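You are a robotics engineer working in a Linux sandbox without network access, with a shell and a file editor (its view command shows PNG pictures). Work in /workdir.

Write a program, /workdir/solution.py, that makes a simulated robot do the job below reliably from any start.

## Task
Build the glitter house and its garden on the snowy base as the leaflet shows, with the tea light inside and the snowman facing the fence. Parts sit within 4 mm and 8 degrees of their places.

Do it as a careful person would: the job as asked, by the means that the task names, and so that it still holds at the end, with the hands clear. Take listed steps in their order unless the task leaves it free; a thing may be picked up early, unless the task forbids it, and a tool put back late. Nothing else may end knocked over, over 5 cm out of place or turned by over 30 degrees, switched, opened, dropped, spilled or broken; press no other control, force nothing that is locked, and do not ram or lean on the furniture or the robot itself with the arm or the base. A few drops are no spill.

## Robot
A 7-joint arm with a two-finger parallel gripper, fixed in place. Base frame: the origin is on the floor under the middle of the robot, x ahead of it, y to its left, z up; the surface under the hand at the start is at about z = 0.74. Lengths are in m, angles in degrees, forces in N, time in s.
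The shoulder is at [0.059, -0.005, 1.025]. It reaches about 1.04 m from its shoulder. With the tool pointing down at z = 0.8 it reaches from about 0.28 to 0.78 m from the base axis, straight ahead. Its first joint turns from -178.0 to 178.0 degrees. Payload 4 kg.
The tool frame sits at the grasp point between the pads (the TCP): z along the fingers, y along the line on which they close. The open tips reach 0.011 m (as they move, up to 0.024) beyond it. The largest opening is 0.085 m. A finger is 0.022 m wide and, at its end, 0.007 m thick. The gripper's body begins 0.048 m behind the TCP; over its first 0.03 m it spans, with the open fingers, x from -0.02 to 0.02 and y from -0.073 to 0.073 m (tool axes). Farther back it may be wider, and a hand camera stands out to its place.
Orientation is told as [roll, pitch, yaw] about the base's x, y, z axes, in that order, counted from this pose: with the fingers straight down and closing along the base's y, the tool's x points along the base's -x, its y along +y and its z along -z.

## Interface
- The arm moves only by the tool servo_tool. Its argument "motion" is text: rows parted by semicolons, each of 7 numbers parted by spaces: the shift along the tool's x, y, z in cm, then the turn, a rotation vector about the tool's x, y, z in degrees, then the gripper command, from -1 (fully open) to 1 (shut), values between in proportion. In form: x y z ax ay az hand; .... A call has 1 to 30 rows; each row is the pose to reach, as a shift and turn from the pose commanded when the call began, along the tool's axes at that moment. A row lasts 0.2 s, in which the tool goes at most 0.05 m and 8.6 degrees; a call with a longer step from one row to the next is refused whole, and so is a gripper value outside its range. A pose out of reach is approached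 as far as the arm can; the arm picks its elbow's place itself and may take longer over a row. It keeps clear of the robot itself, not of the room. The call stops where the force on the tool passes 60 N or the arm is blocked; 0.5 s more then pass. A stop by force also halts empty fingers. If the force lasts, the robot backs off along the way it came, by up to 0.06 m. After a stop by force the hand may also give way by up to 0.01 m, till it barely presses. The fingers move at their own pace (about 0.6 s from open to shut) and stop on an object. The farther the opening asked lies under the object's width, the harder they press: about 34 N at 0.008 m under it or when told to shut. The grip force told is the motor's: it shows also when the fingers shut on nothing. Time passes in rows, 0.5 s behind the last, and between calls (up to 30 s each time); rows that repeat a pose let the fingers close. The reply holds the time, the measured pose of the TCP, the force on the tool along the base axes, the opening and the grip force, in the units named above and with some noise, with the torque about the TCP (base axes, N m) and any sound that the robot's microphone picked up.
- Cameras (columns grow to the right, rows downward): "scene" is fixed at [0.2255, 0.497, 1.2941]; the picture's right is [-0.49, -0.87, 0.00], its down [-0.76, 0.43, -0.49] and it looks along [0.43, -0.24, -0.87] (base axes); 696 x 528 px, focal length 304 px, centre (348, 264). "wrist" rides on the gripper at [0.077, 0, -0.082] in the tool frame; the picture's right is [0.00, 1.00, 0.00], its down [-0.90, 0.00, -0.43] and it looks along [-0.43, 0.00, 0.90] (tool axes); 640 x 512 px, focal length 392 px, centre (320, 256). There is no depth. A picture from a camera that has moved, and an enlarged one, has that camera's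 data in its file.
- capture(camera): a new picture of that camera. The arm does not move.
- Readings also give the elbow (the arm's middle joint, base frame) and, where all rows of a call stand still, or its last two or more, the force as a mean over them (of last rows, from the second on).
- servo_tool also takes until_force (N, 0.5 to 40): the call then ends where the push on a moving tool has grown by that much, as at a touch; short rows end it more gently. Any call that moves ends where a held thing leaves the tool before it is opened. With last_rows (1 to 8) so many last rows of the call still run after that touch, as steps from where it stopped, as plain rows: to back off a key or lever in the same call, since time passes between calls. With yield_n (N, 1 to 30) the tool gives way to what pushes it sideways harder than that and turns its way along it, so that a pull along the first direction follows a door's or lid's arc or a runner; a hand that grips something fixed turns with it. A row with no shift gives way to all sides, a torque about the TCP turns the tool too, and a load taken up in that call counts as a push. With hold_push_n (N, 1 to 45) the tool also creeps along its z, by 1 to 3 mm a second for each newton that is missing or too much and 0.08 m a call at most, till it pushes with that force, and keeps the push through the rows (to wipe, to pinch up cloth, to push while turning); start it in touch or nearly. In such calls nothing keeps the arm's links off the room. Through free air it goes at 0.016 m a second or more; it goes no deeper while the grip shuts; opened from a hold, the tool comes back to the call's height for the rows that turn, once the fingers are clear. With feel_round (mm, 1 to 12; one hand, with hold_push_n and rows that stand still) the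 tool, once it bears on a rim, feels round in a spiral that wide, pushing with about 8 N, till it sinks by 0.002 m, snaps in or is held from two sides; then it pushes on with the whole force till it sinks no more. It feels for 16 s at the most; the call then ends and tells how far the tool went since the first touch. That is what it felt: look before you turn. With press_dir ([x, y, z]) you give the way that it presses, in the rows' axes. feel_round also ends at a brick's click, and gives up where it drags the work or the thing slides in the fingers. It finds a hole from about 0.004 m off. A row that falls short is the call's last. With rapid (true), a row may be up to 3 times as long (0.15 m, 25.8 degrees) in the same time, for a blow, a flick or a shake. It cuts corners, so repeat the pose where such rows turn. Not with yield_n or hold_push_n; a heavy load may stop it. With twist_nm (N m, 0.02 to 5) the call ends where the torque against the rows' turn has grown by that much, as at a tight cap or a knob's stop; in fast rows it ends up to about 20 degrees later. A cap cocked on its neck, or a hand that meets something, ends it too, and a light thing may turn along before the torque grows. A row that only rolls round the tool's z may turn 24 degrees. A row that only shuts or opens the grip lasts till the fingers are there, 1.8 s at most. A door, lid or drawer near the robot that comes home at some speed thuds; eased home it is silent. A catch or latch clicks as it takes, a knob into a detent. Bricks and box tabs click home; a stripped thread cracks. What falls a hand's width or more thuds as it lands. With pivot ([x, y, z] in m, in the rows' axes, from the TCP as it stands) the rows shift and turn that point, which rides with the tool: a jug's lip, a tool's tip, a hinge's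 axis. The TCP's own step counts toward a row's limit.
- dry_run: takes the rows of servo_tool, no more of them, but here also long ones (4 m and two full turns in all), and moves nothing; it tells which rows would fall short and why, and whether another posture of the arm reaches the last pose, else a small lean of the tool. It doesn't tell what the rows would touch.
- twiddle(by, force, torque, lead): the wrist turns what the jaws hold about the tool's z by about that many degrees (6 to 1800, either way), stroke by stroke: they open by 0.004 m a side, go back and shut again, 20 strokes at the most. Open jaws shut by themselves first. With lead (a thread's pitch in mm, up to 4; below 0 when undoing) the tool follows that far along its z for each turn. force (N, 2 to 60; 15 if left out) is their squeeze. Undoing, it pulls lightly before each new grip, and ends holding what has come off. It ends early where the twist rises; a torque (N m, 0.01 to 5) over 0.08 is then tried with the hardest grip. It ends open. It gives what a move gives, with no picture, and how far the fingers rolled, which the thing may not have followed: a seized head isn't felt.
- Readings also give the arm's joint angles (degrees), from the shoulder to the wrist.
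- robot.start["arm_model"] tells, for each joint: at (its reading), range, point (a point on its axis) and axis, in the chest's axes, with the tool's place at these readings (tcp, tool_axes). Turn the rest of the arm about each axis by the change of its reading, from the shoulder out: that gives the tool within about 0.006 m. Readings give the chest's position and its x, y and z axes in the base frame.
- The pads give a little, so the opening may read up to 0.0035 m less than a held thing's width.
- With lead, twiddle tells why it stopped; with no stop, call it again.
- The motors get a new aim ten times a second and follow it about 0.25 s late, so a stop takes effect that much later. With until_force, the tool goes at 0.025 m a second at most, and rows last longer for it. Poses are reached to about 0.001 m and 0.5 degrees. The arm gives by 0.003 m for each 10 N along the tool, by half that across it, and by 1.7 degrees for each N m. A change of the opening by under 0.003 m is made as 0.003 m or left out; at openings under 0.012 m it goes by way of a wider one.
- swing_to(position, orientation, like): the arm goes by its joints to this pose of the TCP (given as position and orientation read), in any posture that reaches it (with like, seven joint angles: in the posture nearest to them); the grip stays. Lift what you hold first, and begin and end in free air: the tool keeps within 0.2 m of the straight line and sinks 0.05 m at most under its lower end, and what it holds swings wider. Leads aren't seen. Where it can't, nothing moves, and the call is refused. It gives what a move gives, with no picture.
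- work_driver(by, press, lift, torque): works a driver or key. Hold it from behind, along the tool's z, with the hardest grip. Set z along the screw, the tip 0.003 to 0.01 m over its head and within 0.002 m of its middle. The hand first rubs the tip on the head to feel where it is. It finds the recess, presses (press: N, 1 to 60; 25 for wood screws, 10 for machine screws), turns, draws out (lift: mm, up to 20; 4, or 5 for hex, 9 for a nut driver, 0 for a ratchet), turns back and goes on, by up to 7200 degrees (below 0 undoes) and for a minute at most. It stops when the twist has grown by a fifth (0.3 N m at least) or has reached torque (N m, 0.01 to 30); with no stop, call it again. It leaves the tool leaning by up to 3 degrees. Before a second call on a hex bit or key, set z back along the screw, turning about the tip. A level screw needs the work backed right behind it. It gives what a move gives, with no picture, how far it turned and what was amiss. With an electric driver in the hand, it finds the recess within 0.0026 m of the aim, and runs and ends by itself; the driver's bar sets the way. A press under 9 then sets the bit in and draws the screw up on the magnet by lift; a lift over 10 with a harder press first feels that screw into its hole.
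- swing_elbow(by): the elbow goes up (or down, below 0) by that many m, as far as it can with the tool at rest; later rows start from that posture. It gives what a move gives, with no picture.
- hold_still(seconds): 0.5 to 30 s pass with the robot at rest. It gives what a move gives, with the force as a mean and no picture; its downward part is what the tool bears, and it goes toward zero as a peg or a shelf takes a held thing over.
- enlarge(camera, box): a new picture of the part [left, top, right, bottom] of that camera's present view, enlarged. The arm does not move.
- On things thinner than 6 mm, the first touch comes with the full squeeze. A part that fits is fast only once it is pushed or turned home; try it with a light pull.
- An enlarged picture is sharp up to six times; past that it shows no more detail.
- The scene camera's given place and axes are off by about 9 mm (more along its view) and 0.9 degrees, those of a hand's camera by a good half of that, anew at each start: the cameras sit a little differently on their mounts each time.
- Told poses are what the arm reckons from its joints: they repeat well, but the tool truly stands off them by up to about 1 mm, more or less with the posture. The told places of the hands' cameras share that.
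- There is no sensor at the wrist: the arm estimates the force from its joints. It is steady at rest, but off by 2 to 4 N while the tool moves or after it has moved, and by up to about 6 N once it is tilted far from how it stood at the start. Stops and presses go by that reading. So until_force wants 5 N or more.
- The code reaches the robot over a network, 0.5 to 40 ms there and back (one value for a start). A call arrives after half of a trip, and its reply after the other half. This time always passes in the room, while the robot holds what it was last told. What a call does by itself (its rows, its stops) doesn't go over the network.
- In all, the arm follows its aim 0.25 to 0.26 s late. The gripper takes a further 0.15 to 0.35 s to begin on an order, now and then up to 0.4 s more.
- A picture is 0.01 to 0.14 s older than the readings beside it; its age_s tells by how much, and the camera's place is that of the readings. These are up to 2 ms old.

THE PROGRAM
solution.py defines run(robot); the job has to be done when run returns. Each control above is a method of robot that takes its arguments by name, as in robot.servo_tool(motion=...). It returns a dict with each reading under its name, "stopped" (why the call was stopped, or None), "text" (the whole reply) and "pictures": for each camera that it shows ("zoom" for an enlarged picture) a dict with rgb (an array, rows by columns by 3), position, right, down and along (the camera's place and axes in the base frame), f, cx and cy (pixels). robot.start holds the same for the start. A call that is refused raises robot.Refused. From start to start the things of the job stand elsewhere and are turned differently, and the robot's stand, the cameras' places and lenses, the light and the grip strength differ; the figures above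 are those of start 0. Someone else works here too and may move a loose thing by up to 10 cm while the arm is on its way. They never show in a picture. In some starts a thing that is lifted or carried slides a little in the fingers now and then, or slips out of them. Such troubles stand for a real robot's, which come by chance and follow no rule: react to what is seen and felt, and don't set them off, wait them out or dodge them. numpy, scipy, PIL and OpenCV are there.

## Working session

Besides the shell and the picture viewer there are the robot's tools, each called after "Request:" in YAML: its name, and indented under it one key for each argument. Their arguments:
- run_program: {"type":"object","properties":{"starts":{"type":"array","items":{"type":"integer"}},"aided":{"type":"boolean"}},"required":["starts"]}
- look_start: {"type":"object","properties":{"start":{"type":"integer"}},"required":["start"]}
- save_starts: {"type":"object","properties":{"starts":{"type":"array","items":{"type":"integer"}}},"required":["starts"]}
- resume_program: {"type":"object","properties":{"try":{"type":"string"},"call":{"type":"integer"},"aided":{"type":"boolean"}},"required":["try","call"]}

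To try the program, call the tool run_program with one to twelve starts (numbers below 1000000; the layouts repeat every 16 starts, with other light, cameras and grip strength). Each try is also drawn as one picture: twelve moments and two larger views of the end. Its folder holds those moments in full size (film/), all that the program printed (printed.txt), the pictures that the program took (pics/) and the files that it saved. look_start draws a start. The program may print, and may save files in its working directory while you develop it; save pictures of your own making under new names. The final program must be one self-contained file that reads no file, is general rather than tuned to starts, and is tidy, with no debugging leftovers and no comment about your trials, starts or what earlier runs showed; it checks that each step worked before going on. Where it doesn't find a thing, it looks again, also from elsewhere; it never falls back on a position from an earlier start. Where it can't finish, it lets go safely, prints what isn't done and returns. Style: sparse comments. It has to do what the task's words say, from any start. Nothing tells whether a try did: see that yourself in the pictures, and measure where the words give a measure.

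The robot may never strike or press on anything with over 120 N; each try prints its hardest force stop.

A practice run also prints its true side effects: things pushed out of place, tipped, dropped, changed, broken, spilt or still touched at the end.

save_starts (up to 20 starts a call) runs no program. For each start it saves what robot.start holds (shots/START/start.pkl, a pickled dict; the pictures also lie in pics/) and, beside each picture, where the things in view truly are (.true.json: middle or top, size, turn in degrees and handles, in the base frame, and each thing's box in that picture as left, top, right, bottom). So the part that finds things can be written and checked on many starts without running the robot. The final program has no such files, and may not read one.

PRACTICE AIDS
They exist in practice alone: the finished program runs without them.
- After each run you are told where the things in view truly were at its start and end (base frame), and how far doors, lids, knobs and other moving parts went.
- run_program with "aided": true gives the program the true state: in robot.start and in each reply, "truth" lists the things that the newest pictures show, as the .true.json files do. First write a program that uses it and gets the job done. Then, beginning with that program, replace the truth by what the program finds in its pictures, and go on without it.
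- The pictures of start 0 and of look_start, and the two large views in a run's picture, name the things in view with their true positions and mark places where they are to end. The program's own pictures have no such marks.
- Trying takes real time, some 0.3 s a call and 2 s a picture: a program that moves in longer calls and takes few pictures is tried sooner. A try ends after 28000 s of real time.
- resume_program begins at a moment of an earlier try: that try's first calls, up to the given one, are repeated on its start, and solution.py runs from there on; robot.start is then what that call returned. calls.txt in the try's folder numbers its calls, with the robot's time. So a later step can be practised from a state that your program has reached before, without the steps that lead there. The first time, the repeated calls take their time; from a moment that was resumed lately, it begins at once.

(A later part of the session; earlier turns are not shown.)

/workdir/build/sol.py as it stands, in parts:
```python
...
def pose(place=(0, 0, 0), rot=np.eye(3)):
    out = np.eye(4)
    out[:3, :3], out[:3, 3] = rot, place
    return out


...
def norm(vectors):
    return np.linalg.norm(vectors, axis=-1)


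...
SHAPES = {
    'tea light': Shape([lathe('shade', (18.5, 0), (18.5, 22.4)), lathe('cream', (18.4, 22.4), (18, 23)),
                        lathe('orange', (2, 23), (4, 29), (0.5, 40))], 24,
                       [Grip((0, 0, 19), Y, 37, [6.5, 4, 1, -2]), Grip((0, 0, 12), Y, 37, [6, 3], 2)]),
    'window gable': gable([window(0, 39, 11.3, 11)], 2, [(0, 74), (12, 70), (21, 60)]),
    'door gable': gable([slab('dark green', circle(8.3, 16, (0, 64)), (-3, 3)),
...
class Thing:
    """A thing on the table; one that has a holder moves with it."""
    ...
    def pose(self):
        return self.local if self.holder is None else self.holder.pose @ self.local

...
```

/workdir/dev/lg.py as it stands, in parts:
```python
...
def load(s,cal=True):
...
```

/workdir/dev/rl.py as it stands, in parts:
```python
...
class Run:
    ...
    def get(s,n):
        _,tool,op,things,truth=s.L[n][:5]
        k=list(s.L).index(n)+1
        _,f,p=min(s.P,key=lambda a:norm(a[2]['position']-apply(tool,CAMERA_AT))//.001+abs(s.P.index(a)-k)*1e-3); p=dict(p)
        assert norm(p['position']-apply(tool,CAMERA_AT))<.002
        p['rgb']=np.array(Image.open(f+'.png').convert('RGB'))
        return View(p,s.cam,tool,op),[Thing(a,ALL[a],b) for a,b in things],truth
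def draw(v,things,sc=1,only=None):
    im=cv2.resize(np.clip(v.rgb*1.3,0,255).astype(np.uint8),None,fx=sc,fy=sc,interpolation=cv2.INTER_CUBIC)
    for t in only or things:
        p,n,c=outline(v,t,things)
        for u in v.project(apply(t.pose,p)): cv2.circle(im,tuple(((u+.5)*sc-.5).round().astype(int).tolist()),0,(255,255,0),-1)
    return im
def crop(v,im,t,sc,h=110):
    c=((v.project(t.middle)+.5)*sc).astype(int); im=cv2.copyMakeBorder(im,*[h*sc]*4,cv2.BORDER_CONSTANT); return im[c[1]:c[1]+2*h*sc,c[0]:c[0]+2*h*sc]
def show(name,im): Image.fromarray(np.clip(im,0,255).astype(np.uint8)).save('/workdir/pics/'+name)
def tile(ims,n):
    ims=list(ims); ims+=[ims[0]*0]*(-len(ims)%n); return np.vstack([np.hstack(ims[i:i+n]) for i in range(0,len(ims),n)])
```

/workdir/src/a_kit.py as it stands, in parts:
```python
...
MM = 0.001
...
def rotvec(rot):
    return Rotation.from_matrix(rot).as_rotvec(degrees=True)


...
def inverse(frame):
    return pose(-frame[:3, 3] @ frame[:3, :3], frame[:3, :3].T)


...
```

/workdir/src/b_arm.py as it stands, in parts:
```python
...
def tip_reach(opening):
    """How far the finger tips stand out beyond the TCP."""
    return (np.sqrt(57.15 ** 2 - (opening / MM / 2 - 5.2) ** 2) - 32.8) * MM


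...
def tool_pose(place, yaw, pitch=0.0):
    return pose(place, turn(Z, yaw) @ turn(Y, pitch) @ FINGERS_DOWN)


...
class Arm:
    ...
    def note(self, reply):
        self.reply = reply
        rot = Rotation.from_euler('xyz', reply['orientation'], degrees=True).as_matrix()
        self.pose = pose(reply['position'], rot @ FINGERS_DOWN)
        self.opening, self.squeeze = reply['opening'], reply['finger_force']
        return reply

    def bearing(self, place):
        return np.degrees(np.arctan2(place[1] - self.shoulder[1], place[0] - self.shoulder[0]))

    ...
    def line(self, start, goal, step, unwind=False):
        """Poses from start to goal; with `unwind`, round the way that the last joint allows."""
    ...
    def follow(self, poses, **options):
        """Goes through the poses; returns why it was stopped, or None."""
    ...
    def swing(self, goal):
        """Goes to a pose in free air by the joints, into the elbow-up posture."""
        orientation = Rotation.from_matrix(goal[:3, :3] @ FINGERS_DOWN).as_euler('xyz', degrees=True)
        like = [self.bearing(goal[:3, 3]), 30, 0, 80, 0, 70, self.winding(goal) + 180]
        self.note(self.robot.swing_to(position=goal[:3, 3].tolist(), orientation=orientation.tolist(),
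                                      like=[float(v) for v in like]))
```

Request:
run_program:
  starts: [17,24,30,3]
  aided: true

```text
start 17: the program ran to its end; ended at 906 s after 572 calls; force stops 0; side effects: house tree tall broken; house tree small broken; picture: runs/012_start17/film.png
truly, at the start (base frame, m): snowy base middle [0.406, 0.317, 0.749], turned -136.0 degrees; picket fence middle [0.174, 0.416, 0.765], turned -57.0 degrees; picket fence middle [0.212, 0.441, 0.765], turned -57.0 degrees; low wall middle [0.251, 0.466, 0.774], turned -57.0 degrees; low wall middle [0.289, 0.491, 0.774], turned -57.0 degrees; door gable middle [0.328, 0.516, 0.792], turned -57.0 degrees; window gable middle [0.367, 0.541, 0.792], turned -57.0 degrees; battery tea light middle [0.668, 0.085, 0.76], turned 32.0 degrees; green tree middle [0.524, 0.428, 0.785], turned 0.0 degrees; gold tree middle [0.695, 0.201, 0.777], turned 126.0 degrees; blue tree middle [0.601, 0.16, 0.77], turned 142.0 degrees; snowman figure middle [0.454, 0.172, 0.77], turned 3.0 degrees; model lamp post middle [0.511, 0.166, 0.775], turned 71.0 degrees; tiny present middle [0.568, 0.097, 0.754], turned -59.0 degrees; red roof middle [0.6, 0.267, 0.774], turned 45.0 degrees; white snowman panel middle [0.674, -0.075, 0.793], turned -45.0 degrees
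truly, at the end (base frame, m): snowy base middle [0.406, 0.318, 0.749], turned -136.0 degrees; picket fence middle [0.35, 0.345, 0.765], turned -137.0 degrees; picket fence middle [0.418, 0.41, 0.765], turned 44.0 degrees; door gable middle [0.423, 0.336, 0.792], turned -136.0 degrees; green tree middle [0.356, 0.217, 0.77], turned -73.0 degrees; gold tree middle [0.348, 0.251, 0.783], turned 155.0 degrees; blue tree middle [0.504, 0.348, 0.776], turned 170.0 degrees; snowman figure middle [0.365, 0.303, 0.776], turned -136.0 degrees; model lamp post middle [0.459, 0.39, 0.781], turned 100.0 degrees; tiny present middle [0.309, 0.294, 0.76], turned -137.0 degrees; red roof middle [0.443, 0.315, 0.83], turned -136.0 degrees; wall stand middle [0.269, 0.478, 0.749], turned -57.0 degrees; glitter house leaflet middle [0.631, 0.525, 0.873], turned -45.0 degrees
blue tree: it slipped out of the fingers
blue tree: it is not between the fingers
blue tree: it was not found
blue tree: it was not found
green tree: the hand has no room or reach to take it
green tree: the hand has no room or reach to take it
green tree: the hand has no room or reach to take it
Not in place: blue tree, green tree

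start 24: the program ran to its end; ended at 689 s after 506 calls; force stops 0; side effects: none; picture: runs/012_start24/film.png
truly, at the start (base frame, m): snowy base middle [0.309, 0.338, 0.749], turned 36.0 degrees; picket fence middle [0.124, 0.437, 0.765], turned -57.0 degrees; picket fence middle [0.163, 0.462, 0.765], turned -57.0 degrees; low wall middle [0.202, 0.487, 0.774], turned -57.0 degrees; low wall middle [0.24, 0.512, 0.774], turned -57.0 degrees; door gable middle [0.279, 0.537, 0.792], turned -57.0 degrees; window gable middle [0.317, 0.562, 0.792], turned -57.0 degrees; battery tea light middle [0.507, 0.348, 0.76], turned 154.0 degrees; green tree middle [0.4, 0.21, 0.785], turned -97.0 degrees; gold tree middle [0.349, 0.127, 0.777], turned -123.0 degrees; blue tree middle [0.532, 0.289, 0.77], turned -6.0 degrees; snowman figure middle [0.494, 0.241, 0.77], turned 105.0 degrees; model lamp post middle [0.488, 0.093, 0.775], turned -78.0 degrees; tiny present middle [0.495, 0.14, 0.754], turned 130.0 degrees; red roof middle [0.622, 0.193, 0.774], turned -139.0 degrees; white snowman panel middle [0.604, -0.075, 0.793], turned -45.0 degrees
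truly, at the end (base frame, m): snowy base middle [0.31, 0.338, 0.749], turned 36.0 degrees; picket fence middle [0.362, 0.305, 0.765], turned -144.0 degrees; picket fence middle [0.286, 0.249, 0.765], turned 36.0 degrees; window gable middle [0.255, 0.37, 0.792], turned 36.0 degrees; green tree middle [0.326, 0.41, 0.791], turned -75.0 degrees; gold tree middle [0.376, 0.397, 0.783], turned -101.0 degrees; blue tree middle [0.208, 0.321, 0.776], turned 26.0 degrees; snowman figure middle [0.353, 0.347, 0.776], turned 36.0 degrees; model lamp post middle [0.249, 0.273, 0.781], turned -41.0 degrees; tiny present middle [0.409, 0.348, 0.76], turned -144.0 degrees; red roof middle [0.273, 0.346, 0.83], turned -143.0 degrees; wall stand middle [0.22, 0.498, 0.749], turned -57.0 degrees; glitter house leaflet middle [0.575, 0.515, 0.873], turned -46.0 degrees
snowman: it does not go in
The house and its garden are built.

start 30: the program ran to its end; ended at 1778 s after 1386 calls; force stops 0; side effects: house tree mid broken; picture: runs/012_start30/film.png
truly, at the start (base frame, m): snowy base middle [0.414, 0.371, 0.749], turned -45.0 degrees; picket fence middle [0.179, 0.433, 0.765], turned -45.0 degrees; picket fence middle [0.211, 0.466, 0.765], turned -45.0 degrees; low wall middle [0.243, 0.498, 0.774], turned -45.0 degrees; low wall middle [0.275, 0.531, 0.774], turned -45.0 degrees; door gable middle [0.308, 0.564, 0.792], turned -45.0 degrees; window gable middle [0.34, 0.597, 0.792], turned -45.0 degrees; battery tea light middle [0.479, 0.082, 0.76], turned 6.0 degrees; green tree middle [0.59, 0.335, 0.785], turned -98.0 degrees; gold tree middle [0.486, 0.209, 0.777], turned 27.0 degrees; blue tree middle [0.459, 0.477, 0.77],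 turned 127.0 degrees; snowman figure middle [0.557, 0.207, 0.77], turned 50.0 degrees; model lamp post middle [0.349, 0.267, 0.775], turned 161.0 degrees; tiny present middle [0.666, 0.138, 0.754], turned 95.0 degrees; red roof middle [0.642, 0.258, 0.774], turned -32.0 degrees; wall stand middle [0.259, 0.515, 0.749], turned -45.0 degrees
truly, at the end (base frame, m): snowy base middle [0.43, 0.312, 0.749], turned -48.0 degrees; picket fence middle [0.402, 0.257, 0.765], turned -47.0 degrees; picket fence middle [0.339, 0.327, 0.765], turned -48.0 degrees; low wall middle [0.337, 0.385, 0.759], turned 119.0 degrees; low wall middle [0.358, 0.435, 0.75], turned 138.0 degrees; door gable middle [0.409, 0.328, 0.792], turned -48.0 degrees; window gable middle [0.488, 0.405, 0.752], turned -42.0 degrees; green tree middle [0.503, 0.303, 0.791], turned -101.0 degrees; gold tree middle [0.496, 0.253, 0.783], turned 53.0 degrees; blue tree middle [0.402, 0.412, 0.776], turned 123.0 degrees; snowman figure middle [0.443, 0.271, 0.776], turned -49.0 degrees; model lamp post middle [0.589, 0.171, 0.775], turned 141.0 degrees; tiny present middle [0.451, 0.215, 0.76], turned -138.0 degrees; red roof middle [0.44, 0.352, 0.808], turned -51.0 degrees; wall stand middle [0.264, 0.513, 0.749], turned -44.0 degrees; glitter house leaflet middle [0.619, 0.532, 0.873], turned -44.0 degrees
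tea light: it slipped out of the fingers
tea light: the hand has no room or reach to take it
tea light: the hand has no room or reach to take it
tea light: the hand has no room or reach to take it
low wall: it does not go in
low wall: it was not found
low wall: it was not found
low wall: it was not found
low wall: it does not go in
low wall: it does not go in
low wall: it does not go in
low wall: it is not between the fingers
door gable: it does not go in
roof: it is not between the fingers
roof: the hand has no room or reach to take it
roof: the hand has no room or reach to take it
lamp post: it does not go in
lamp post: it does not go in
lamp post: it does not go in
lamp post: it does not go in
Not in place: tea light, low wall, low wall, roof, lamp post

start 3: the program ran to its end; ended at 766 s after 508 calls; force stops 0; side effects: none; picture: runs/012_start3/film.png
truly, at the start (base frame, m): snowy base middle [0.518, 0.397, 0.749], turned -43.0 degrees; picket fence middle [0.277, 0.4, 0.765], turned -39.0 degrees; picket fence middle [0.306, 0.436, 0.765], turned -39.0 degrees; low wall middle [0.335, 0.471, 0.774], turned -39.0 degrees; low wall middle [0.364, 0.507, 0.774], turned -39.0 degrees; door gable middle [0.394, 0.543, 0.792], turned -39.0 degrees; window gable middle [0.423, 0.578, 0.792], turned -39.0 degrees; battery tea light middle [0.351, 0.289, 0.76], turned -79.0 degrees; green tree middle [0.574, 0.088, 0.785], turned 111.0 degrees; gold tree middle [0.579, 0.005, 0.777], turned 110.0 degrees; blue tree middle [0.518, 0.188, 0.77], turned 165.0 degrees; snowman figure middle [0.515, 0.105, 0.77], turned 144.0 degrees; model lamp post middle [0.623, 0.052, 0.775], turned -88.0 degrees; tiny present middle [0.857,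 0.269, 0.754], turned -133.0 degrees; red roof middle [0.66, 0.242, 0.774], turned -150.0 degrees; white snowman panel middle [0.71, -0.04, 0.793], turned -45.0 degrees
truly, at the end (base frame, m): snowy base middle [0.518, 0.397, 0.749], turned -43.0 degrees; picket fence middle [0.495, 0.339, 0.765], turned -43.0 degrees; picket fence middle [0.426, 0.403, 0.765], turned -43.0 degrees; green tree middle [0.592, 0.394, 0.791], turned 144.0 degrees; gold tree middle [0.588, 0.342, 0.783], turned 143.0 degrees; blue tree middle [0.482, 0.493, 0.776], turned -165.0 degrees; snowman figure middle [0.535, 0.356, 0.776], turned -42.0 degrees; model lamp post middle [0.443, 0.444, 0.781], turned -71.0 degrees; tiny present middle [0.547, 0.302, 0.76], turned -133.0 degrees; red roof middle [0.519, 0.434, 0.83], turned 137.0 degrees; wall stand middle [0.347, 0.485, 0.749], turned -39.0 degrees; glitter house leaflet middle [0.68, 0.538, 0.873], turned -42.0 degrees
green tree: it slipped out of the fingers
green tree: it was not found
green tree: it was not found
green tree: it was not found
Not in place: green tree
```

```bash
cd /workdir; cat > dev/show.sh <<'E'
#!/bin/sh
# show.sh run [from] [n]: compact dev log
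grep -v 'touch F\|moved \[-\?[01]\.. -\?0\.. -\?[01]\..\] \[-\?[01]\.. -\?[01]\.. -\?[01]\..\]' /workdir/runs/$1*/dev.txt | sed 's/ yaw / y/; s/ tilt / t/; s/ y0.0//; s/ t0.0\/0//' | cut -c1-150 | tail -n +${2:-1} | head -n ${3:-100}
E
chmod +x dev/show.sh; dev/show.sh 012_start17 1 110
```

```text
calib 0.98 [0.2 1.7 2.0] y-0.3
calib 0.98 [0.3 1.3 0.2] y-0.3
survey #19 16s mount [-3.0 2.6 13.7] lost [] leaflet True
tea light #22 t=55 q 0.93 lean 10 wind -205 grip [0 0 19] cost 0.0 [0.0 0.7 0.2]
   close True q 0.77 32.0/36.0/37.0 23.2N [-0.5 -0.2 0.2]
   in #40 off 0.3 1.0
   sits True q 0.83 [-0.5 0.6 1.2]
window gable #48 t=94 q 0.79 lean 0 wind -118 grip [0 0 74] cost 0.0 [-0.2 0.7 0.7] y-0.0
   close True q 0.76 0.0/2.9/3.0 39.3N [-0.6 0.4 -0.3] y-0.1
   in #70 off 0.5 0.3
   sits True q 0.82 [0.3 0.7 -0.3] y-0.3
low wall #78 t=134 q 0.70 lean 20 wind -132 grip [-10 0 44] cost 2.5 [0.4 0.5 0.7] y-0.0
   close True q 0.73 0.0/2.9/3.0 39.3N [0.2 0.5 0.7] y-0.0
   in #100 off 0.6 0.2
   sits True q 0.77 [-0.6 0.3 -0.3] y-0.3
low wall #107 t=172 q 0.69 lean 0 wind -125 grip [0 0 44] cost 0.0 [-0.5 0.5 0.7] y-0.1
   close True q 0.73 0.0/2.9/3.0 40.1N [-0.4 0.4 -0.3] t0.0/1
   in #129 off 1.0 0.3
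   sits True q 0.74 [0.4 0.2 0.7] y-0.3
door gable #136 t=210 q 0.58 lean 0 wind -120 grip [0 0 82] cost 0.0 [-0.3 0.7 0.7]
   close True q 0.51 0.0/2.9/3.0 40.0N [-0.2 1.0 -0.3] y0.1
   load #148 s 0.84/0.84 moved [0.3 -1.0 0.2] [-0.4 -0.1 -0.2] err [-0.3 1.3 0.0] y-0.3 t0.3/0
   in #158 off 1.3 0.2
   sits True q 0.78 [-0.2 1.1 0.7] y-0.3
roof #165 t=246 q 0.92 lean 0 wind -251 grip [0 0 59] cost 0.0 [0.1 1.4 0.2] y0.2
   close True q 0.91 11.0/16.8/16.0 35.8N [-0.8 0.5 0.2] y0.3
   in #183 off 0.5 0.6
   sits True q 0.89 [0.5 0.5 0.2] y-0.3
blue tree #190 t=280 q 0.86 lean 0 wind -182 grip [0 0 30] cost 0.0 [-0.2 0.6 0.7]
   close True q 0.70 17.1/18.5/18.8 6.6N [0.8 -0.3 -0.3] t0.0/1
   !put_in: it slipped out of the fingers
   search #233 cpu 7 q 0.01 [-3.3 0.8 12.7]
   confirm fails blue tree 0.30
   search #257 cpu 9 q 0.05 [-3.1 0.5 12.7]
blue tree #262 t=413 q 0.34 lean 0 wind -174 grip [0 0 30] cost 0.0 [3.0 5.7 12.7]
   confirm fails blue tree 0.22
   confirm fails blue tree 0.29
   !search: it was not found
   !approach: it was not found
   search #313 cpu 6 q 0.02 [-2.8 0.3 12.7]
   confirm fails blue tree 0.31
   !search: it was not found
   !approach: it was not found
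gold tree #340 t=570 q 0.86 lean 0 wind -302 grip [0 0 35] cost 0.0 [0.3 0.4 0.2]
   close True q 0.78 19.3/20.9/21.0 6.0N [0.1 1.0 0.2]
   in #358 off 0.3 0.7
   sits True q 0.84 [0.2 0.7 1.2]
green tree #365 t=605 q 0.89 lean 0 wind -193 grip [0 0 41] cost 0.0 [0.7 0.8 0.7]
      #372 STOP stopped in row 4: the held thing left the tool; the commanded pose is  F [-0.1 0.1 -1.0]
      #376 STOP stopped in row 4: the held thing left the tool; the commanded pose is  F [-0.1 0.1 -1.0]
      #378 STOP stopped in row 4: the held thing left the tool; the commanded pose is  F [-0.1 0.1 -1.1]
   close True q 0.75 17.3/18.5/24.6 8.3N [0.4 0.2 -0.3] t0.0/1
   load #384 s 0.34/0.53 moved [4.0 -0.1 -2.2] [-0.2 -5.3 -0.0] err [0.9 0.7 -2.9] t5.6/1
   load #389 s 0.30/0.41 moved [0.9 -0.0 -2.8] [0.5 -1.0 -0.0] err [0.0 1.2 -5.7] t1.1/6
   in #396 off 2.6 0.2
   confirm fails green tree 0.01
   sits False q 0.01 [43.0 29.1 22.7] t0.0/101
   confirm fails green tree 0.02
   search #424 cpu 8 q 0.01 [1.7 1.1 -1.1] t104.2/101
green tree #424 t=704 q 0.01 None [1.7 1.1 -1.1] t104.2/101
green tree #424 t=704 q 0.01 None [1.7 1.1 -1.1] t104.2/101
green tree #425 t=708 q 0.01 None [1.7 1.1 -1.1] t104.2/101
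green tree #425 t=708 q 0.01 None [1.7 1.1 -1.1] t104.2/101
green tree #426 t=710 q 0.01 None [1.7 1.1 -1.1] t104.2/101
green tree #426 t=710 q 0.01 None [1.7 1.1 -1.1] t104.2/101
present #430 t=720 q 0.80 lean 0 wind -160 grip [0 0 20] cost 0.0 [-0.2 1.1 0.2] y0.4
   close True q 0.79 15.0/19.9/20.0 26.6N [-0.0 0.2 0.2] y0.3
   load #448 s 0.92/0.92 moved [-1.1 -0.1 -0.2] [-0.0 3.2 0.0] err [0.5 1.0 -0.4] y-0.0 t2.8/1
   in #448 off 0.7 2.9
   sits True q 0.84 [0.4 1.3 1.2] y0.7
snowman #456 t=756 q 0.73 lean 0 wind -52 grip [0 0 24] cost 0.0 [0.2 1.3 0.7] y-1.6
   close True q 0.53 19.4/23.5/24.4 19.8N [0.1 0.3 -0.3] y-1.7
   in #483 off 0.7 1.3
   sits True q 0.72 [-0.4 0.8 1.7] y-0.3
lamp post #490 t=800 q 0.83 lean 0 wind -185 grip [0 0 60] cost 0.0 [-0.2 1.0 0.2]
   close True q 0.78 10.6/14.9/15.6 25.0N [-0.0 0.1 0.2] t0.0/1
   in #513 off 1.6 0.6
   sits True q 0.87 [-0.2 0.7 1.2]
fence #520 t=840 q 0.70 lean 0 wind -217 grip [0 0 22] cost 4.0 [0.5 1.0 0.2]
   close True q 0.72 44.0/48.5/49.0 25.4N [1.4 1.0 0.2] y-0.1
   in #544 off 1.5 0.1
   sits True q 0.70 [0.3 0.1 0.2] y-0.3
fence #551 t=879 q 0.50 lean 0 wind -132 grip [0 0 28] cost 1.2 [-0.3 0.7 0.2]
   close True q 0.56 0.0/2.9/3.0 39.4N [-0.1 0.4 0.2] y-0.1
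   in #566 off 0.4 0.5
   sits True q 0.75 [0.1 0.4 0.2] y0.9
end #572 sim 906s real 692s cpu 103s
```

```bash
cd /workdir && cat > dev/calls.py <<'E'
import sys,pickle,glob,numpy as np
C=pickle.load(open(glob.glob(f'/workdir/runs/{sys.argv[1]}*/calls.pkl')[0],'rb')); name=sys.argv[4] if len(sys.argv)>4 else '?'
for n,k,r,T,txt in C:
    if int(sys.argv[2])<=n<=int(sys.argv[3]):
        t=[u for u in T or [] if name in u['name']]; t=min(t,key=lambda u:np.linalg.norm(np.array(u['centre'])-(r['position'] or 0))) if t else None
        print(n,k[:5],r['time'],r['position'] and (np.array(r['position'])*1000).round(1).tolist(),r['contact_force'],r['opening'] and round(r['opening']*1000,1),r['finger_force'],(r['stopped'] or '')[15:45],t and ((np.array(t['centre'])*1000).round().astype(int).tolist(),t['tilt'],t['size'][2]),txt[:100])
E
python3 dev/calls.py 012_start17 192 212 'blue tree'; python3 dev/calls.py 012_start17 367 383 'green tree'
```

```text
192 servo 281.8 [601.1, 160.6, 838.7] [-1.5, 0.9, -0.1] 29.5 0.0  ([601, 160, 770], 0, 0.061) 
193 servo 282.5 [601.2, 160.7, 839.6] [-1.7, 0.4, 0.0] 29.5 0.0  ([601, 160, 770], 0, 0.061) 
194 servo 284.8 [600.2, 161.1, 793.5] [-0.7, 0.1, 0.2] 29.5 0.1  ([601, 160, 770], 0, 0.061) 
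195 captu None None None None None  ([601, 160, 770], 0, 0.061) 
196 servo 285.6 [601.0, 160.2, 795.1] [-0.7, 0.0, 0.0] 29.5 0.1  ([601, 160, 770], 0, 0.061) 
197 servo 286.3 [601.0, 160.3, 793.8] [-0.5, 0.4, 0.7] 29.5 0.0  ([601, 160, 770], 0, 0.061) 
198 servo 287.0 [600.1, 161.2, 795.0] [-0.2, 0.2, 0.5] 29.5 0.1  ([601, 160, 770], 0, 0.061) 
199 servo 289.2 [600.5, 161.5, 795.0] [-0.6, 0.4, -0.2] 18.5 6.6  ([600, 161, 771], 1, 0.061) 
200 servo 291.0 [601.1, 161.4, 811.3] [-0.9, -0.1, -0.6] 18.5 7.0  ([601, 161, 787], 1, 0.061) 
201 servo 295.7 [504.5, 348.5, 858.4] [-0.3, 0.0, -1.2] 18.5 6.6  ([504, 348, 834], 1, 0.061) 
202 captu None None None None None  ([504, 348, 834], 1, 0.061) 
203 servo 296.7 [504.7, 347.8, 858.4] [-0.7, 0.7, -1.2] 18.5 6.4  ([505, 348, 834], 1, 0.061) 
204 servo 297.4 [505.2, 347.4, 858.8] [0.0, -0.2, -0.4] 18.5 6.3  ([505, 348, 835], 1, 0.061) 
205 servo 298.1 [505.3, 347.9, 858.1] [-0.5, 0.9, -1.4] 18.5 6.5  ([505, 348, 834], 1, 0.061) 
206 servo 300.1 [505.3, 347.7, 821.5] [-0.3, 0.8, -1.7] 18.5 6.4  ([505, 348, 797], 1, 0.061) 
207 captu None None None None None  ([505, 348, 797], 1, 0.061) 
208 servo 301.0 [505.1, 348.8, 815.7] [0.2, 1.4, -2.1] 18.5 6.3  ([505, 349, 792], 1, 0.061) 
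209 servo 301.7 [504.3, 347.9, 815.9] [0.9, 1.1, -2.1] 18.5 7.2  ([504, 348, 792], 1, 0.061) 
210 servo 302.4 [504.6, 348.0, 816.2] [1.1, 0.9, -1.5] 18.5 7.3  ([504, 349, 792], 1, 0.061) 
211 servo 305.6 [504.2, 348.0, 801.2] [-0.1, 0.3, -1.2] 27.1 1.0  ([504, 348, 777], 0, 0.061) 
212 servo 307.3 [504.1, 348.0, 801.1] [-0.1, 0.2, -1.2] 34.8 0.0  ([504, 348, 776], 0, 0.061) 
367 servo 608.5 [524.5, 428.1, 804.8] [-0.2, -0.9, -1.1] 35.3 0.1  ([524, 428, 785], 0, 0.091) 
368 captu None None None None None  ([524, 428, 785], 0, 0.091) 
369 servo 609.2 [525.1, 429.5, 805.5] [-0.2, -1.2, -1.3] 35.3 0.0  ([524, 428, 785], 0, 0.091) 
370 servo 610.0 [523.6, 429.2, 805.4] [0.4, -0.4, -0.7] 35.3 0.0  ([524, 428, 785], 0, 0.091) 
371 servo 610.7 [524.4, 428.6, 804.3] [0.3, -0.3, -1.1] 35.3 0.0  ([524, 428, 785], 0, 0.091) 
372 servo 612.8 [525.0, 429.0, 805.3] [-0.1, 0.1, -1.0] 22.8 0.1 4: the held thing left the too ([524, 429, 786], 0, 0.091) 
373 servo 614.1 [525.0, 429.0, 805.3] [-0.2, 0.1, -1.1] 28.1 0.1  ([524, 429, 786], 0, 0.091) 
374 servo 615.8 [525.0, 429.0, 805.3] [-0.2, 0.2, -1.1] 22.1 0.0  ([524, 429, 786], 0, 0.091) 
375 servo 617.5 [525.0, 429.0, 805.3] [-0.2, 0.2, -1.0] 25.9 0.1  ([524, 429, 785], 0, 0.091) 
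376 servo 619.7 [524.9, 429.0, 805.3] [-0.1, 0.1, -1.0] 19.9 0.3 4: the held thing left the too ([524, 429, 786], 0, 0.091) 
377 servo 621.4 [524.9, 429.0, 805.3] [-0.2, 0.1, -1.0] 25.2 0.0  ([524, 429, 785], 0, 0.091) 
378 servo 623.4 [524.9, 429.0, 805.3] [-0.1, 0.1, -1.1] 18.7 4.7 4: the held thing left the too ([524, 428, 786], 1, 0.091) 
379 servo 625.1 [524.9, 429.0, 805.3] [-0.1, 0.1, -1.0] 22.8 0.1  ([524, 429, 786], 0, 0.091) 
380 servo 626.9 [524.9, 429.0, 805.3] [-0.2, 0.2, -1.1] 18.5 8.3  ([524, 429, 786], 1, 0.091) 
381 servo 628.6 [524.6, 429.1, 821.2] [-0.2, -0.1, -2.5] 18.5 8.9  ([524, 429, 802], 1, 0.091) 
382 servo 633.4 [420.3, 275.3, 946.4] [0.6, 0.1, -1.1] 18.5 8.4  ([420, 275, 927], 1, 0.091) 
383 servo 635.9 [399.0, 244.8, 835.2] [-0.7, -0.7, -0.7] 18.5 7.9  ([398, 244, 816], 1, 0.091) 
```

```bash
cd /workdir/dev && cat > h2.py <<'E'
from rl import *
R=Run(sys.argv[1]); ims=[]; H=int(os.environ.get('H',110)); sc=int(os.environ.get('S',1))
for a in sys.argv[2:]:
    n,name=a.split(':'); n=int(n); n=min(R.L,key=lambda k:abs(k-n)); v,th,tr=R.get(n)
    c=[u for u in tr if name in u['name']]; c=sorted(c,key=lambda u:norm(u['centre']-v.hand[0].pose[:3,3]))
    ts=sorted([x for x in th if name in x.name],key=lambda x:norm(x.middle-v.hand[0].pose[:3,3]))[:1]
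    t=Thing('',SHAPES['present'],pose(np.array(c[0]['centre'])-.014*Z)) if c else ts[0]
    im=crop(v,draw(v,th,sc,ts or th[:1]),t,sc,H).copy(); im=cv2.resize(im,(2*H*sc,)*2) if im.size else np.zeros((2*H*sc,2*H*sc,3),np.uint8)
    cv2.putText(im,str(n),(3,14),0,.5,(255,255,255)); ims.append(im)
show('a.png',tile(ims,int(os.environ.get('C',5))))
E
python3 h2.py 012_start17 195:blue 202:blue 207:blue 216:blue 222:blue 368:green 384:green 389:green 396:green 410:green; cd ..; grep -i -B1 -A1 'broken\|crush' runs/012_start17/printed.txt runs/012_start17/calls.txt | head; sed -n '209,213p;371,373p' runs/012_start17/calls.txt
```

```text
209 301.7 s servo_tool
210 302.4 s servo_tool
211 305.6 s servo_tool
212 307.3 s servo_tool
213 312.0 s servo_tool
371 610.7 s servo_tool
372 612.8 s servo_tool
373 614.1 s servo_tool
```

View /workdir/pics/a.png

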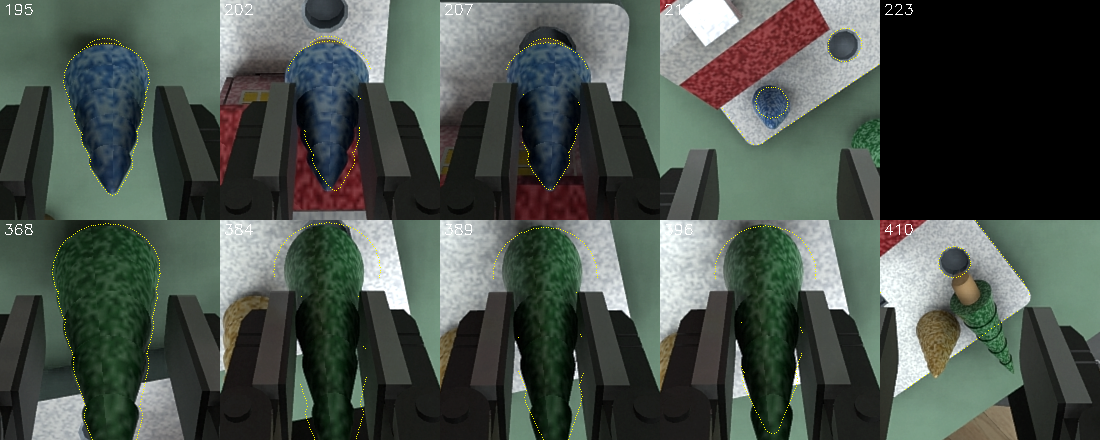

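```bash
cd /workdir && dev/show.sh 012_start3/ 1 200 >/dev/null 2>&1; grep -n -B8 -A2 'slipped' runs/012_start3/dev.txt | cut -c1-140; grep -n -B5 -A12 'slipped' runs/012_start30/dev.txt | cut -c1-140; grep -A7 '^gold tree' runs/012_start30/dev.txt | cut -c1-140|head -30; grep -h -A1 ' tree #' runs/012*/dev.txt | grep close
```

```text
55-   close True q 0.76 17.2/20.1/21.0 6.6N [-0.1 -0.6 0.9] yaw 0.0 tilt 0.0/0
56-   load #275 s 0.71/0.71 moved [1.3 0.3 1.4] [-0.0 -1.6 0.0] err [0.8 -1.0 2.6] yaw 0.0 tilt 1.7/0
57-   load #280 s 0.79/0.79 moved [0.4 0.2 -1.0] [0.1 -0.2 -0.0] err [0.6 -0.9 1.6] yaw 0.0 tilt 0.2/1
58-   in #280 off 0.5 0.2
59-   sits True q 0.85 [0.1 0.1 1.9] yaw 0.0 tilt 0.0/0
60-green tree #287 t=425 q 0.90 lean 0 wind -99 grip [0 0 41] cost 0.0 [-0.9 -1.2 1.4] yaw 0.0 tilt 0.0/0
61-      #296 STOP stopped in row 4: the held thing left the tool; the commanded pose is  F [-0.7 -1.8 0.2]
62-   close True q 0.82 22.9/23.1/24.6 6.1N [-0.8 -1.4 0.4] yaw 0.0 tilt 0.0/0
63:   !put_in: it slipped out of the fingers
64-   !search: it was not found
65-   !search: it was not found
2-calib 0.82 [0.9 0.1 0.5] yaw -0.1 tilt 0.0/0
3-survey #19 16s mount [-5.7 1.1 -6.8] lost [] leaflet True
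4-tea light #23 t=56 q 0.70 lean 0 wind -221 grip [0 0 19] cost 0.0 [0.3 0.2 0.5] yaw 0.0 tilt 0.0/0
5-   close True q 0.69 32.0/36.4/37.0 16.7N [0.3 0.2 0.5] yaw 0.0 tilt 0.0/0
6-      #35 STOP stopped in row 9: the held thing left the tool; the commanded pose is  F [-3.0 -1.3 -0.7]
7:   !put_in: it slipped out of the fingers
8-   search #41 cpu 2 q 0.20 [0.1 -0.4 1.1] yaw 0.0 tilt 93.4/93
9-   confirm fails tea light 0.32
10-   search #66 cpu 10 q 0.17 [59.5 -8.8 -4.4] yaw 0.0 tilt 126.9/93
11-tea light #66 t=137 q 0.17 None [59.5 -8.8 -4.4] yaw 0.0 tilt 126.9/93
12-tea light #66 t=137 q 0.17 None [59.5 -8.8 -4.4] yaw 0.0 tilt 126.9/93
13-tea light #67 t=143 q 0.17 None [59.5 -8.8 -4.4] yaw 0.0 tilt 126.9/93
14-tea light #67 t=143 q 0.17 None [59.5 -8.8 -4.4] yaw 0.0 tilt 126.9/93
15-tea light #68 t=145 q 0.17 None [59.5 -8.8 -4.4] yaw 0.0 tilt 126.9/93
16-tea light #68 t=145 q 0.17 None [59.5 -8.8 -4.4] yaw 0.0 tilt 126.9/93
17-window gable #73 t=160 q 0.74 lean 0 wind -109 grip [0 0 74] cost 0.0 [1.6 -0.4 1.0] yaw 0.4 tilt 0.0/0
18-   close True q 0.74 0.0/2.9/3.0 25.3N [1.4 -0.1 -0.0] yaw -0.2 tilt 0.0/0
19-   load #85 s 0.83/0.83 moved [-0.1 1.8 1.6] [1.0 0.0 0.4] err [2.0 0.9 2.1] yaw 0.3 tilt 0.8/0
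gold tree #885 t=1196 q 0.83 lean 0 wind -84 grip [0 0 35] cost 0.0 [1.0 -0.7 0.5] yaw 0.0 tilt 0.0/0
      #894 STOP stopped in row 4: the held thing left the tool; the commanded pose is  F [-2.8 -0.9 -1.0]
      #896 STOP stopped in row 4: the held thing left the tool; the commanded pose is  F [-3.0 -1.0 -0.9]
   close True q 0.71 15.2/17.7/21.0 10.7N [1.0 -0.5 0.5] yaw 0.0 tilt 0.0/0
   load #903 s 0.47/0.56 moved [1.1 -0.2 -0.4] [-0.4 -1.5 0.0] err [1.4 -1.2 0.2] yaw 0.0 tilt 1.7/0
   load #908 s 0.51/0.76 moved [0.8 -0.0 -0.6] [-0.1 -1.0 -0.0] err [1.4 -0.6 -0.4] yaw 0.0 tilt 1.0/1
   in #908 off 1.0 1.0
   sits True q 0.58 [0.1 -1.0 1.5] yaw 0.0 tilt 0.0/0
   close True q 0.70 17.1/18.5/18.8 6.6N [0.8 -0.3 -0.3] yaw 0.0 tilt 0.0/1
   close True q 0.78 19.3/20.9/21.0 6.0N [0.1 1.0 0.2] yaw 0.0 tilt 0.0/0
   close True q 0.74 15.0/18.0/18.8 9.9N [0.5 -0.2 0.9] yaw 0.0 tilt 0.0/0
   close True q 0.73 18.0/20.4/21.0 7.3N [-0.1 -0.4 1.4] yaw 0.0 tilt 0.0/1
   close True q 0.85 20.9/22.8/24.6 9.2N [0.8 0.5 0.9] yaw 0.0 tilt 0.0/0
   close True q 0.77 16.2/18.0/18.8 5.8N [1.0 -1.3 0.4] yaw 0.0 tilt 0.0/1
   close True q 0.71 16.1/18.5/18.8 10.3N [1.0 -0.7 -0.0] yaw 0.0 tilt 0.0/0
   close True q 0.80 21.6/23.1/24.6 7.5N [1.7 -0.7 -0.0] yaw 0.0 tilt 0.0/0
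```

```bash
cd /workdir && sed -i 's/^C=pickle.load(open(glob.glob(f.\/workdir\/runs\/{sys.argv\[1\]}\*\/calls.pkl.)\[0\]/C=pickle.load(open(sorted(glob.glob(f"\/workdir\/runs\/{sys.argv[1]}*\/calls.pkl"),key=len)[0]/' dev/calls.py; sed -i 's#glob.glob(f./workdir/runs/{d}\*.)\[0\]#sorted(glob.glob(f"/workdir/runs/{d}*"),key=len)[0]#' dev/rl.py; sed -i 's#/workdir/runs/$1\*/dev.txt#/workdir/runs/$1/dev.txt#' dev/show.sh; python3 dev/calls.py 012_start3 294 301 'green tree'; echo; python3 dev/calls.py 012_start30 32 38 'tea light'; echo;  python3 dev/calls.py 012_start30 893 899 'gold tree'; python3 - <<'E'
import pickle,glob
for f in sorted(glob.glob('/workdir/runs/012*/calls.pkl')):
    C=pickle.load(open(f,'rb')); print(f[-24:],[(n,round(r['opening']*1000,1),r['finger_force']) for n,k,r,T,t in C if r['stopped'] and 'left' in r['stopped']])
E
grep -h -i 'broken' -r runs/00[67]*/printed.txt | head -5; sed -n 1,40p runs/007_start24/solution.py | grep -n 'def rows' -A8 | cut -c1-200; tail -22 runs/007_start24/solution.py | cut -c1-220
```

```text
294 servo 432.0 [572.9, 86.0, 806.1] [-0.1, -1.3, 0.6] 36.0 0.2  ([574, 88, 785], 0, 0.091) 
295 servo 432.7 [574.3, 86.6, 806.1] [-0.6, -1.9, 0.2] 36.0 0.1  ([574, 88, 785], 0, 0.091) 
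296 servo 434.5 [574.4, 86.6, 806.3] [-0.7, -1.8, 0.2] 23.1 6.1 4: the held thing left the too ([574, 88, 786], 0, 0.091) 
297 servo 436.2 [574.0, 86.5, 822.4] [-0.9, -0.7, -0.3] 23.7 2.0  ([574, 88, 802], 0, 0.091) 
298 servo 441.1 [588.9, 336.1, 903.8] [0.6, -0.7, -0.3] 23.7 1.2  ([588, 337, 883], 0, 0.091) 
299 servo 443.4 [591.6, 393.2, 836.6] [0.6, 0.2, -0.6] 23.7 1.4  ([591, 394, 816], 0, 0.091) 
300 servo 445.1 [591.2, 393.3, 836.8] [0.3, 0.0, 0.0] 32.4 0.1  ([592, 394, 792], 0, 0.091) 
301 servo 448.8 [573.6, 390.9, 935.4] [0.9, -0.6, -0.4] 32.4 0.1  ([592, 394, 792], 0, 0.091) 

32 servo 62.9 [479.6, 81.7, 776.0] [-0.6, 0.8, -0.1] 36.4 16.7  ([479, 82, 760], 0, 0.04) 
33 servo 64.6 [480.0, 82.3, 792.1] [-2.5, 0.8, -2.8] 36.4 17.2  ([480, 83, 776], 0, 0.04) 
34 servo 69.4 [428.9, 351.8, 864.8] [-0.8, -1.5, -1.2] 36.4 17.5  ([428, 352, 849], 1, 0.04) 
35 servo 71.9 [417.9, 408.4, 806.6] [-3.0, -1.3, -0.7] 32.5 0.0 9: the held thing left the too ([409, 405, 765], 93, 0.04) 
36 servo 73.4 [417.9, 408.4, 806.6] [-3.2, -1.5, -0.7] 40.3 0.1  ([409, 405, 765], 93, 0.04) 
37 servo 78.1 [405.7, 404.0, 896.3] [-1.7, -0.5, -0.8] 40.3 0.0  ([409, 405, 765], 93, 0.04) 
38 servo 80.8 [399.5, 402.5, 934.8] [-1.2, -0.3, -4.4] 40.3 0.1  ([409, 405, 765], 93, 0.04) 

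893 servo 1202.6 [498.5, 195.3, 799.8] [-2.5, -0.5, -3.5] 31.7 0.0  ([497, 196, 777], 0, 0.074) 
894 servo 1205.2 [498.0, 195.6, 799.9] [-2.8, -0.9, -1.0] 18.7 0.1 4: the held thing left the too ([497, 196, 777], 0, 0.074) 
895 servo 1206.7 [498.0, 195.6, 799.9] [-3.0, -0.9, -1.0] 23.9 0.1  ([497, 196, 777], 0, 0.074) 
896 servo 1208.8 [498.0, 195.6, 799.9] [-3.0, -1.0, -0.9] 17.9 2.1 4: the held thing left the too ([497, 196, 777], 0, 0.074) 
897 servo 1210.1 [497.9, 195.6, 800.0] [-2.9, -1.0, -1.0] 23.1 0.1  ([497, 196, 777], 0, 0.074) 
898 servo 1211.6 [497.9, 195.6, 799.9] [-2.7, -0.9, -1.0] 17.7 3.7  ([497, 196, 777], 0, 0.074) 
899 servo 1212.9 [497.9, 195.6, 800.0] [-2.8, -0.9, -1.1] 21.3 0.1  ([498, 196, 777], 0, 0.074) 
ns/012_start17/calls.pkl [(372, 22.8, 0.1), (376, 19.9, 0.3), (378, 18.7, 4.7)]
ns/012_start24/calls.pkl []
uns/012_start3/calls.pkl [(267, 25.2, 2.5), (296, 23.1, 6.1)]
ns/012_start30/calls.pkl [(35, 32.5, 0.0), (894, 18.7, 0.1), (896, 17.9, 2.1)]
13:    def rows(s,poses,**kw):
14-        out=[]
15-        for p,R,g in poses:
16-            d=s.R.T@(p-s.p)*100; w=Rot.from_matrix(s.R.T@R).as_rotvec(degrees=True)
17-            out.append(' '.join('%.4f'%v for v in (*d,*w,g)))
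18-        s.last=s.r.servo_tool(motion='; '.join(out),**kw)
19-        s.p,s.R,s.g=poses[-1]
20-        if s.last['stopped']:
21-            print('STOP',s.last['stopped']); s.sync()
    a.last=robot.swing_to(position=list(p),orientation=list(R2ori(R)),like=[az,35,0,70,0,75,150]); a.sync()
    for rel,pitch,d in [(-200,20,0.28),(-100,10,0.26),(-30,15,0.24),(-15,-15,0.24)]:
        if rel==-200: a.go(*view(B,az-110,10,0.3))
        a.go(*view(B,az+rel,pitch,d)); shot(robot,a)
def tipz(w): return (np.sqrt(57.15**2-(w*500-5.2)**2)-32.8)/1000
def gc(w): return float(np.clip(1-w/0.0425,-1,1))
def run(robot):
    a=Arm(robot); T=list(robot.start['truth'])
    B=np.array(thing(T,'snowy base')[0]['centre']); az=azim(B); p,R=view(B,az-60,0,0.36)
    a.last=robot.swing_to(position=list(p),orientation=list(R2ori(R)),like=[az,35,0,70,0,75,120]); a.sync()
    for n,zs,R_,H in (('green tree',(.040,.047,.054),19,91),('gold tree',(.034,.040),16,74),('blue tree',(.029,.035),14,61)):
        P=np.array(thing(T,n)[0]['centre']); a.go([*P[:2],.92],down(azim(P)-60),gc(.045)); robot.capture(camera='wrist')
        for z in zs:
            w=2*(R_-(R_-3)*(z*1000-14)/(H-14))/1000; a.sync(); a.go([*P[:2],.74+z+tipz(w)],g=gc(w+.01)); L=[]
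            for d in np.arange(1,-9,-1.):
                a.rows([(a.p,a.R,gc(w+.008))]); r=a.rows([(a.p,a.R,gc(w+d/1000))]*3)
                if r['finger_force']>.5: L.append((round(w*1000+d,1),round(r['opening']*1000,1),r['finger_force']))
                if r['finger_force']>10: break
            p=a.p.copy(); r=a.go(p+[0,0,.04]); t=thing(r['truth'],n)[0]
            print(n[:5],z,'%.1f'%(w*1000),' '.join('%.1f/%.1f/%.0f'%l for l in L),'up',r['opening'],r['finger_force'],t['foot_top_z'][0],t['tilt'])
            a.go(p,step=.01); a.rows([(a.p,a.R,gc(w+.012))]*3)
        a.go([*P[:2],.92])
```

```bash
cd /workdir; cat > dev/e7.py <<'E'

import time
def run(robot):
    a=Arm(robot); T={t['name']:t for t in robot.start['truth']}; f=open('dev.txt','w')
    def P(*x): print(*x,file=f,flush=True)
    def call(w,n=1,d=(0,0,0),**k):
        r=robot.servo_tool(motion='; '.join([f'{d[0]/10} {d[1]/10} {d[2]/10} 0 0 0 {1-2*w/85:.4f}']*n),**k); a.note(r); a.asked=w*MM; return r
    def rd(r): return f"{r['time']:.2f}:{r['opening']*1000:.1f}/{r['finger_force']}"+('!' if r['stopped'] else '')
    t=T['tiny present']; p=np.array(t['centre']); yaw=t['yaw']+90*round((a.bearing(p)-120-t['yaw'])/90)
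    a.swing(tool_pose((*p[:2],.93),yaw)); a.asked=.04
    a.follow(a.line(a.pose,tool_pose((*p[:2],.86),yaw),.02))
    P(robot.dry_run(motion='0 0 0.1 0 0 0 0')['text'][:400]); P(robot.capture(camera='wrist')['text'][:400])
    # arm noise
    c=np.zeros(3); p0=a.pose
    for d,k in [((0,0,0),{})]*2+[((0,0,.3),{}),((0,0,0),{}),((0,0,0),{}),((.3,0,0),{}),((0,0,0),{}),((0,0,5),{}),((0,0,0),{}),((0,0,0),{}),((5,0,0),{}),((0,5,0),{}),((0,0,0),{}),((-5,0,0),dict(until_force=8)),((0,-5,0),dict(until_force=8)),((0,0,0),dict(until_force=8)),((0,0,.3),dict(until_force=8)),((0,0,-.3),dict(until_force=8)),((0,0,0),{})]:
        call(40,1,d,**k); c+=d; e=inverse(p0)@a.pose; P(d,k,(e[:3,3]*1000-c).round(2),rotvec(e[:3,:3]).round(2))
    a.note(robot.hold_still(seconds=1)); P(((inverse(p0)@a.pose)[:3,3]*1000-c).round(2))
    for n in (2,2,2,4,4,4):
        call(40,n,(0,0,.5)); c+=(0,0,.5); e=inverse(p0)@a.pose; P(n,(e[:3,3]*1000-c).round(2))
    p=np.array([u for u in robot.capture(camera='wrist')['truth'] if u['name']=='tiny present'][0]['centre'])
    a.follow(a.line(a.pose,tool_pose((*p[:2],.753+tip_reach(.02)),yaw),.01))
    for rep in range(3):
      for w0,w1,n in ((31,18.3,1),(31,18.3,4),(21.5,18.3,1),(21.5,18.3,4),(31,19.3,4),(31,16.5,4)):
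        call(35); call(w0); L=[rd(a.reply),rd(call(w1,n))]
        for _ in range(3): L.append(rd(robot.hold_still(seconds=.5)))
        L.append(rd(call(w1,4))); P(w0,w1,n,*L)
E
cat src/a_kit.py src/b_arm.py dev/e7.py > solution.py
```

```text
(no output)
```

Request:
run_program:
  starts: [17]
  aided: true

```text
start 17: the program ran to its end; ended at 178 s after 158 calls; force stops 0; side effects: house parcel is still touched; picture: runs/013_start17/film.png
truly, at the start (base frame, m): snowy base middle [0.406, 0.317, 0.749], turned -136.0 degrees; picket fence middle [0.174, 0.416, 0.765], turned -57.0 degrees; picket fence middle [0.212, 0.441, 0.765], turned -57.0 degrees; low wall middle [0.251, 0.466, 0.774], turned -57.0 degrees; low wall middle [0.289, 0.491, 0.774], turned -57.0 degrees; door gable middle [0.328, 0.516, 0.792], turned -57.0 degrees; window gable middle [0.367, 0.541, 0.792], turned -57.0 degrees; battery tea light middle [0.668, 0.085, 0.76], turned 32.0 degrees; green tree middle [0.524, 0.428, 0.785], turned 0.0 degrees; gold tree middle [0.695, 0.201, 0.777], turned 126.0 degrees; blue tree middle [0.601, 0.16, 0.77], turned 142.0 degrees; snowman figure middle [0.454, 0.172, 0.77], turned 3.0 degrees; model lamp post middle [0.511, 0.166, 0.775], turned 71.0 degrees; tiny present middle [0.568, 0.097, 0.754], turned -59.0 degrees; red roof middle [0.6, 0.267, 0.774], turned 45.0 degrees; white snowman panel middle [0.674, -0.075, 0.793], turned -45.0 degrees
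truly, at the end (base frame, m): snowy base middle [0.406, 0.317, 0.749], turned -136.0 degrees; picket fence middle [0.174, 0.416, 0.765], turned -57.0 degrees; picket fence middle [0.212, 0.441, 0.765], turned -57.0 degrees; low wall middle [0.251, 0.466, 0.774], turned -57.0 degrees; low wall middle [0.289, 0.491, 0.774], turned -57.0 degrees; door gable middle [0.328, 0.516, 0.792], turned -57.0 degrees; window gable middle [0.367, 0.541, 0.792], turned -57.0 degrees; battery tea light middle [0.668, 0.085, 0.76], turned 32.0 degrees; green tree middle [0.524, 0.428, 0.785], turned 0.0 degrees; gold tree middle [0.695, 0.201, 0.777], turned 126.0 degrees; blue tree middle [0.601, 0.16, 0.77], turned 142.0 degrees; snowman figure middle [0.454, 0.172, 0.77], turned 3.0 degrees; model lamp post middle [0.511, 0.166, 0.775], turned 71.0 degrees; tiny present middle [0.568, 0.098, 0.754], turned -59.0 degrees; red roof middle [0.6, 0.267, 0.774], turned 45.0 degrees; teal forest panel middle [0.721, -0.028, 0.793], turned -45.0 degrees
```

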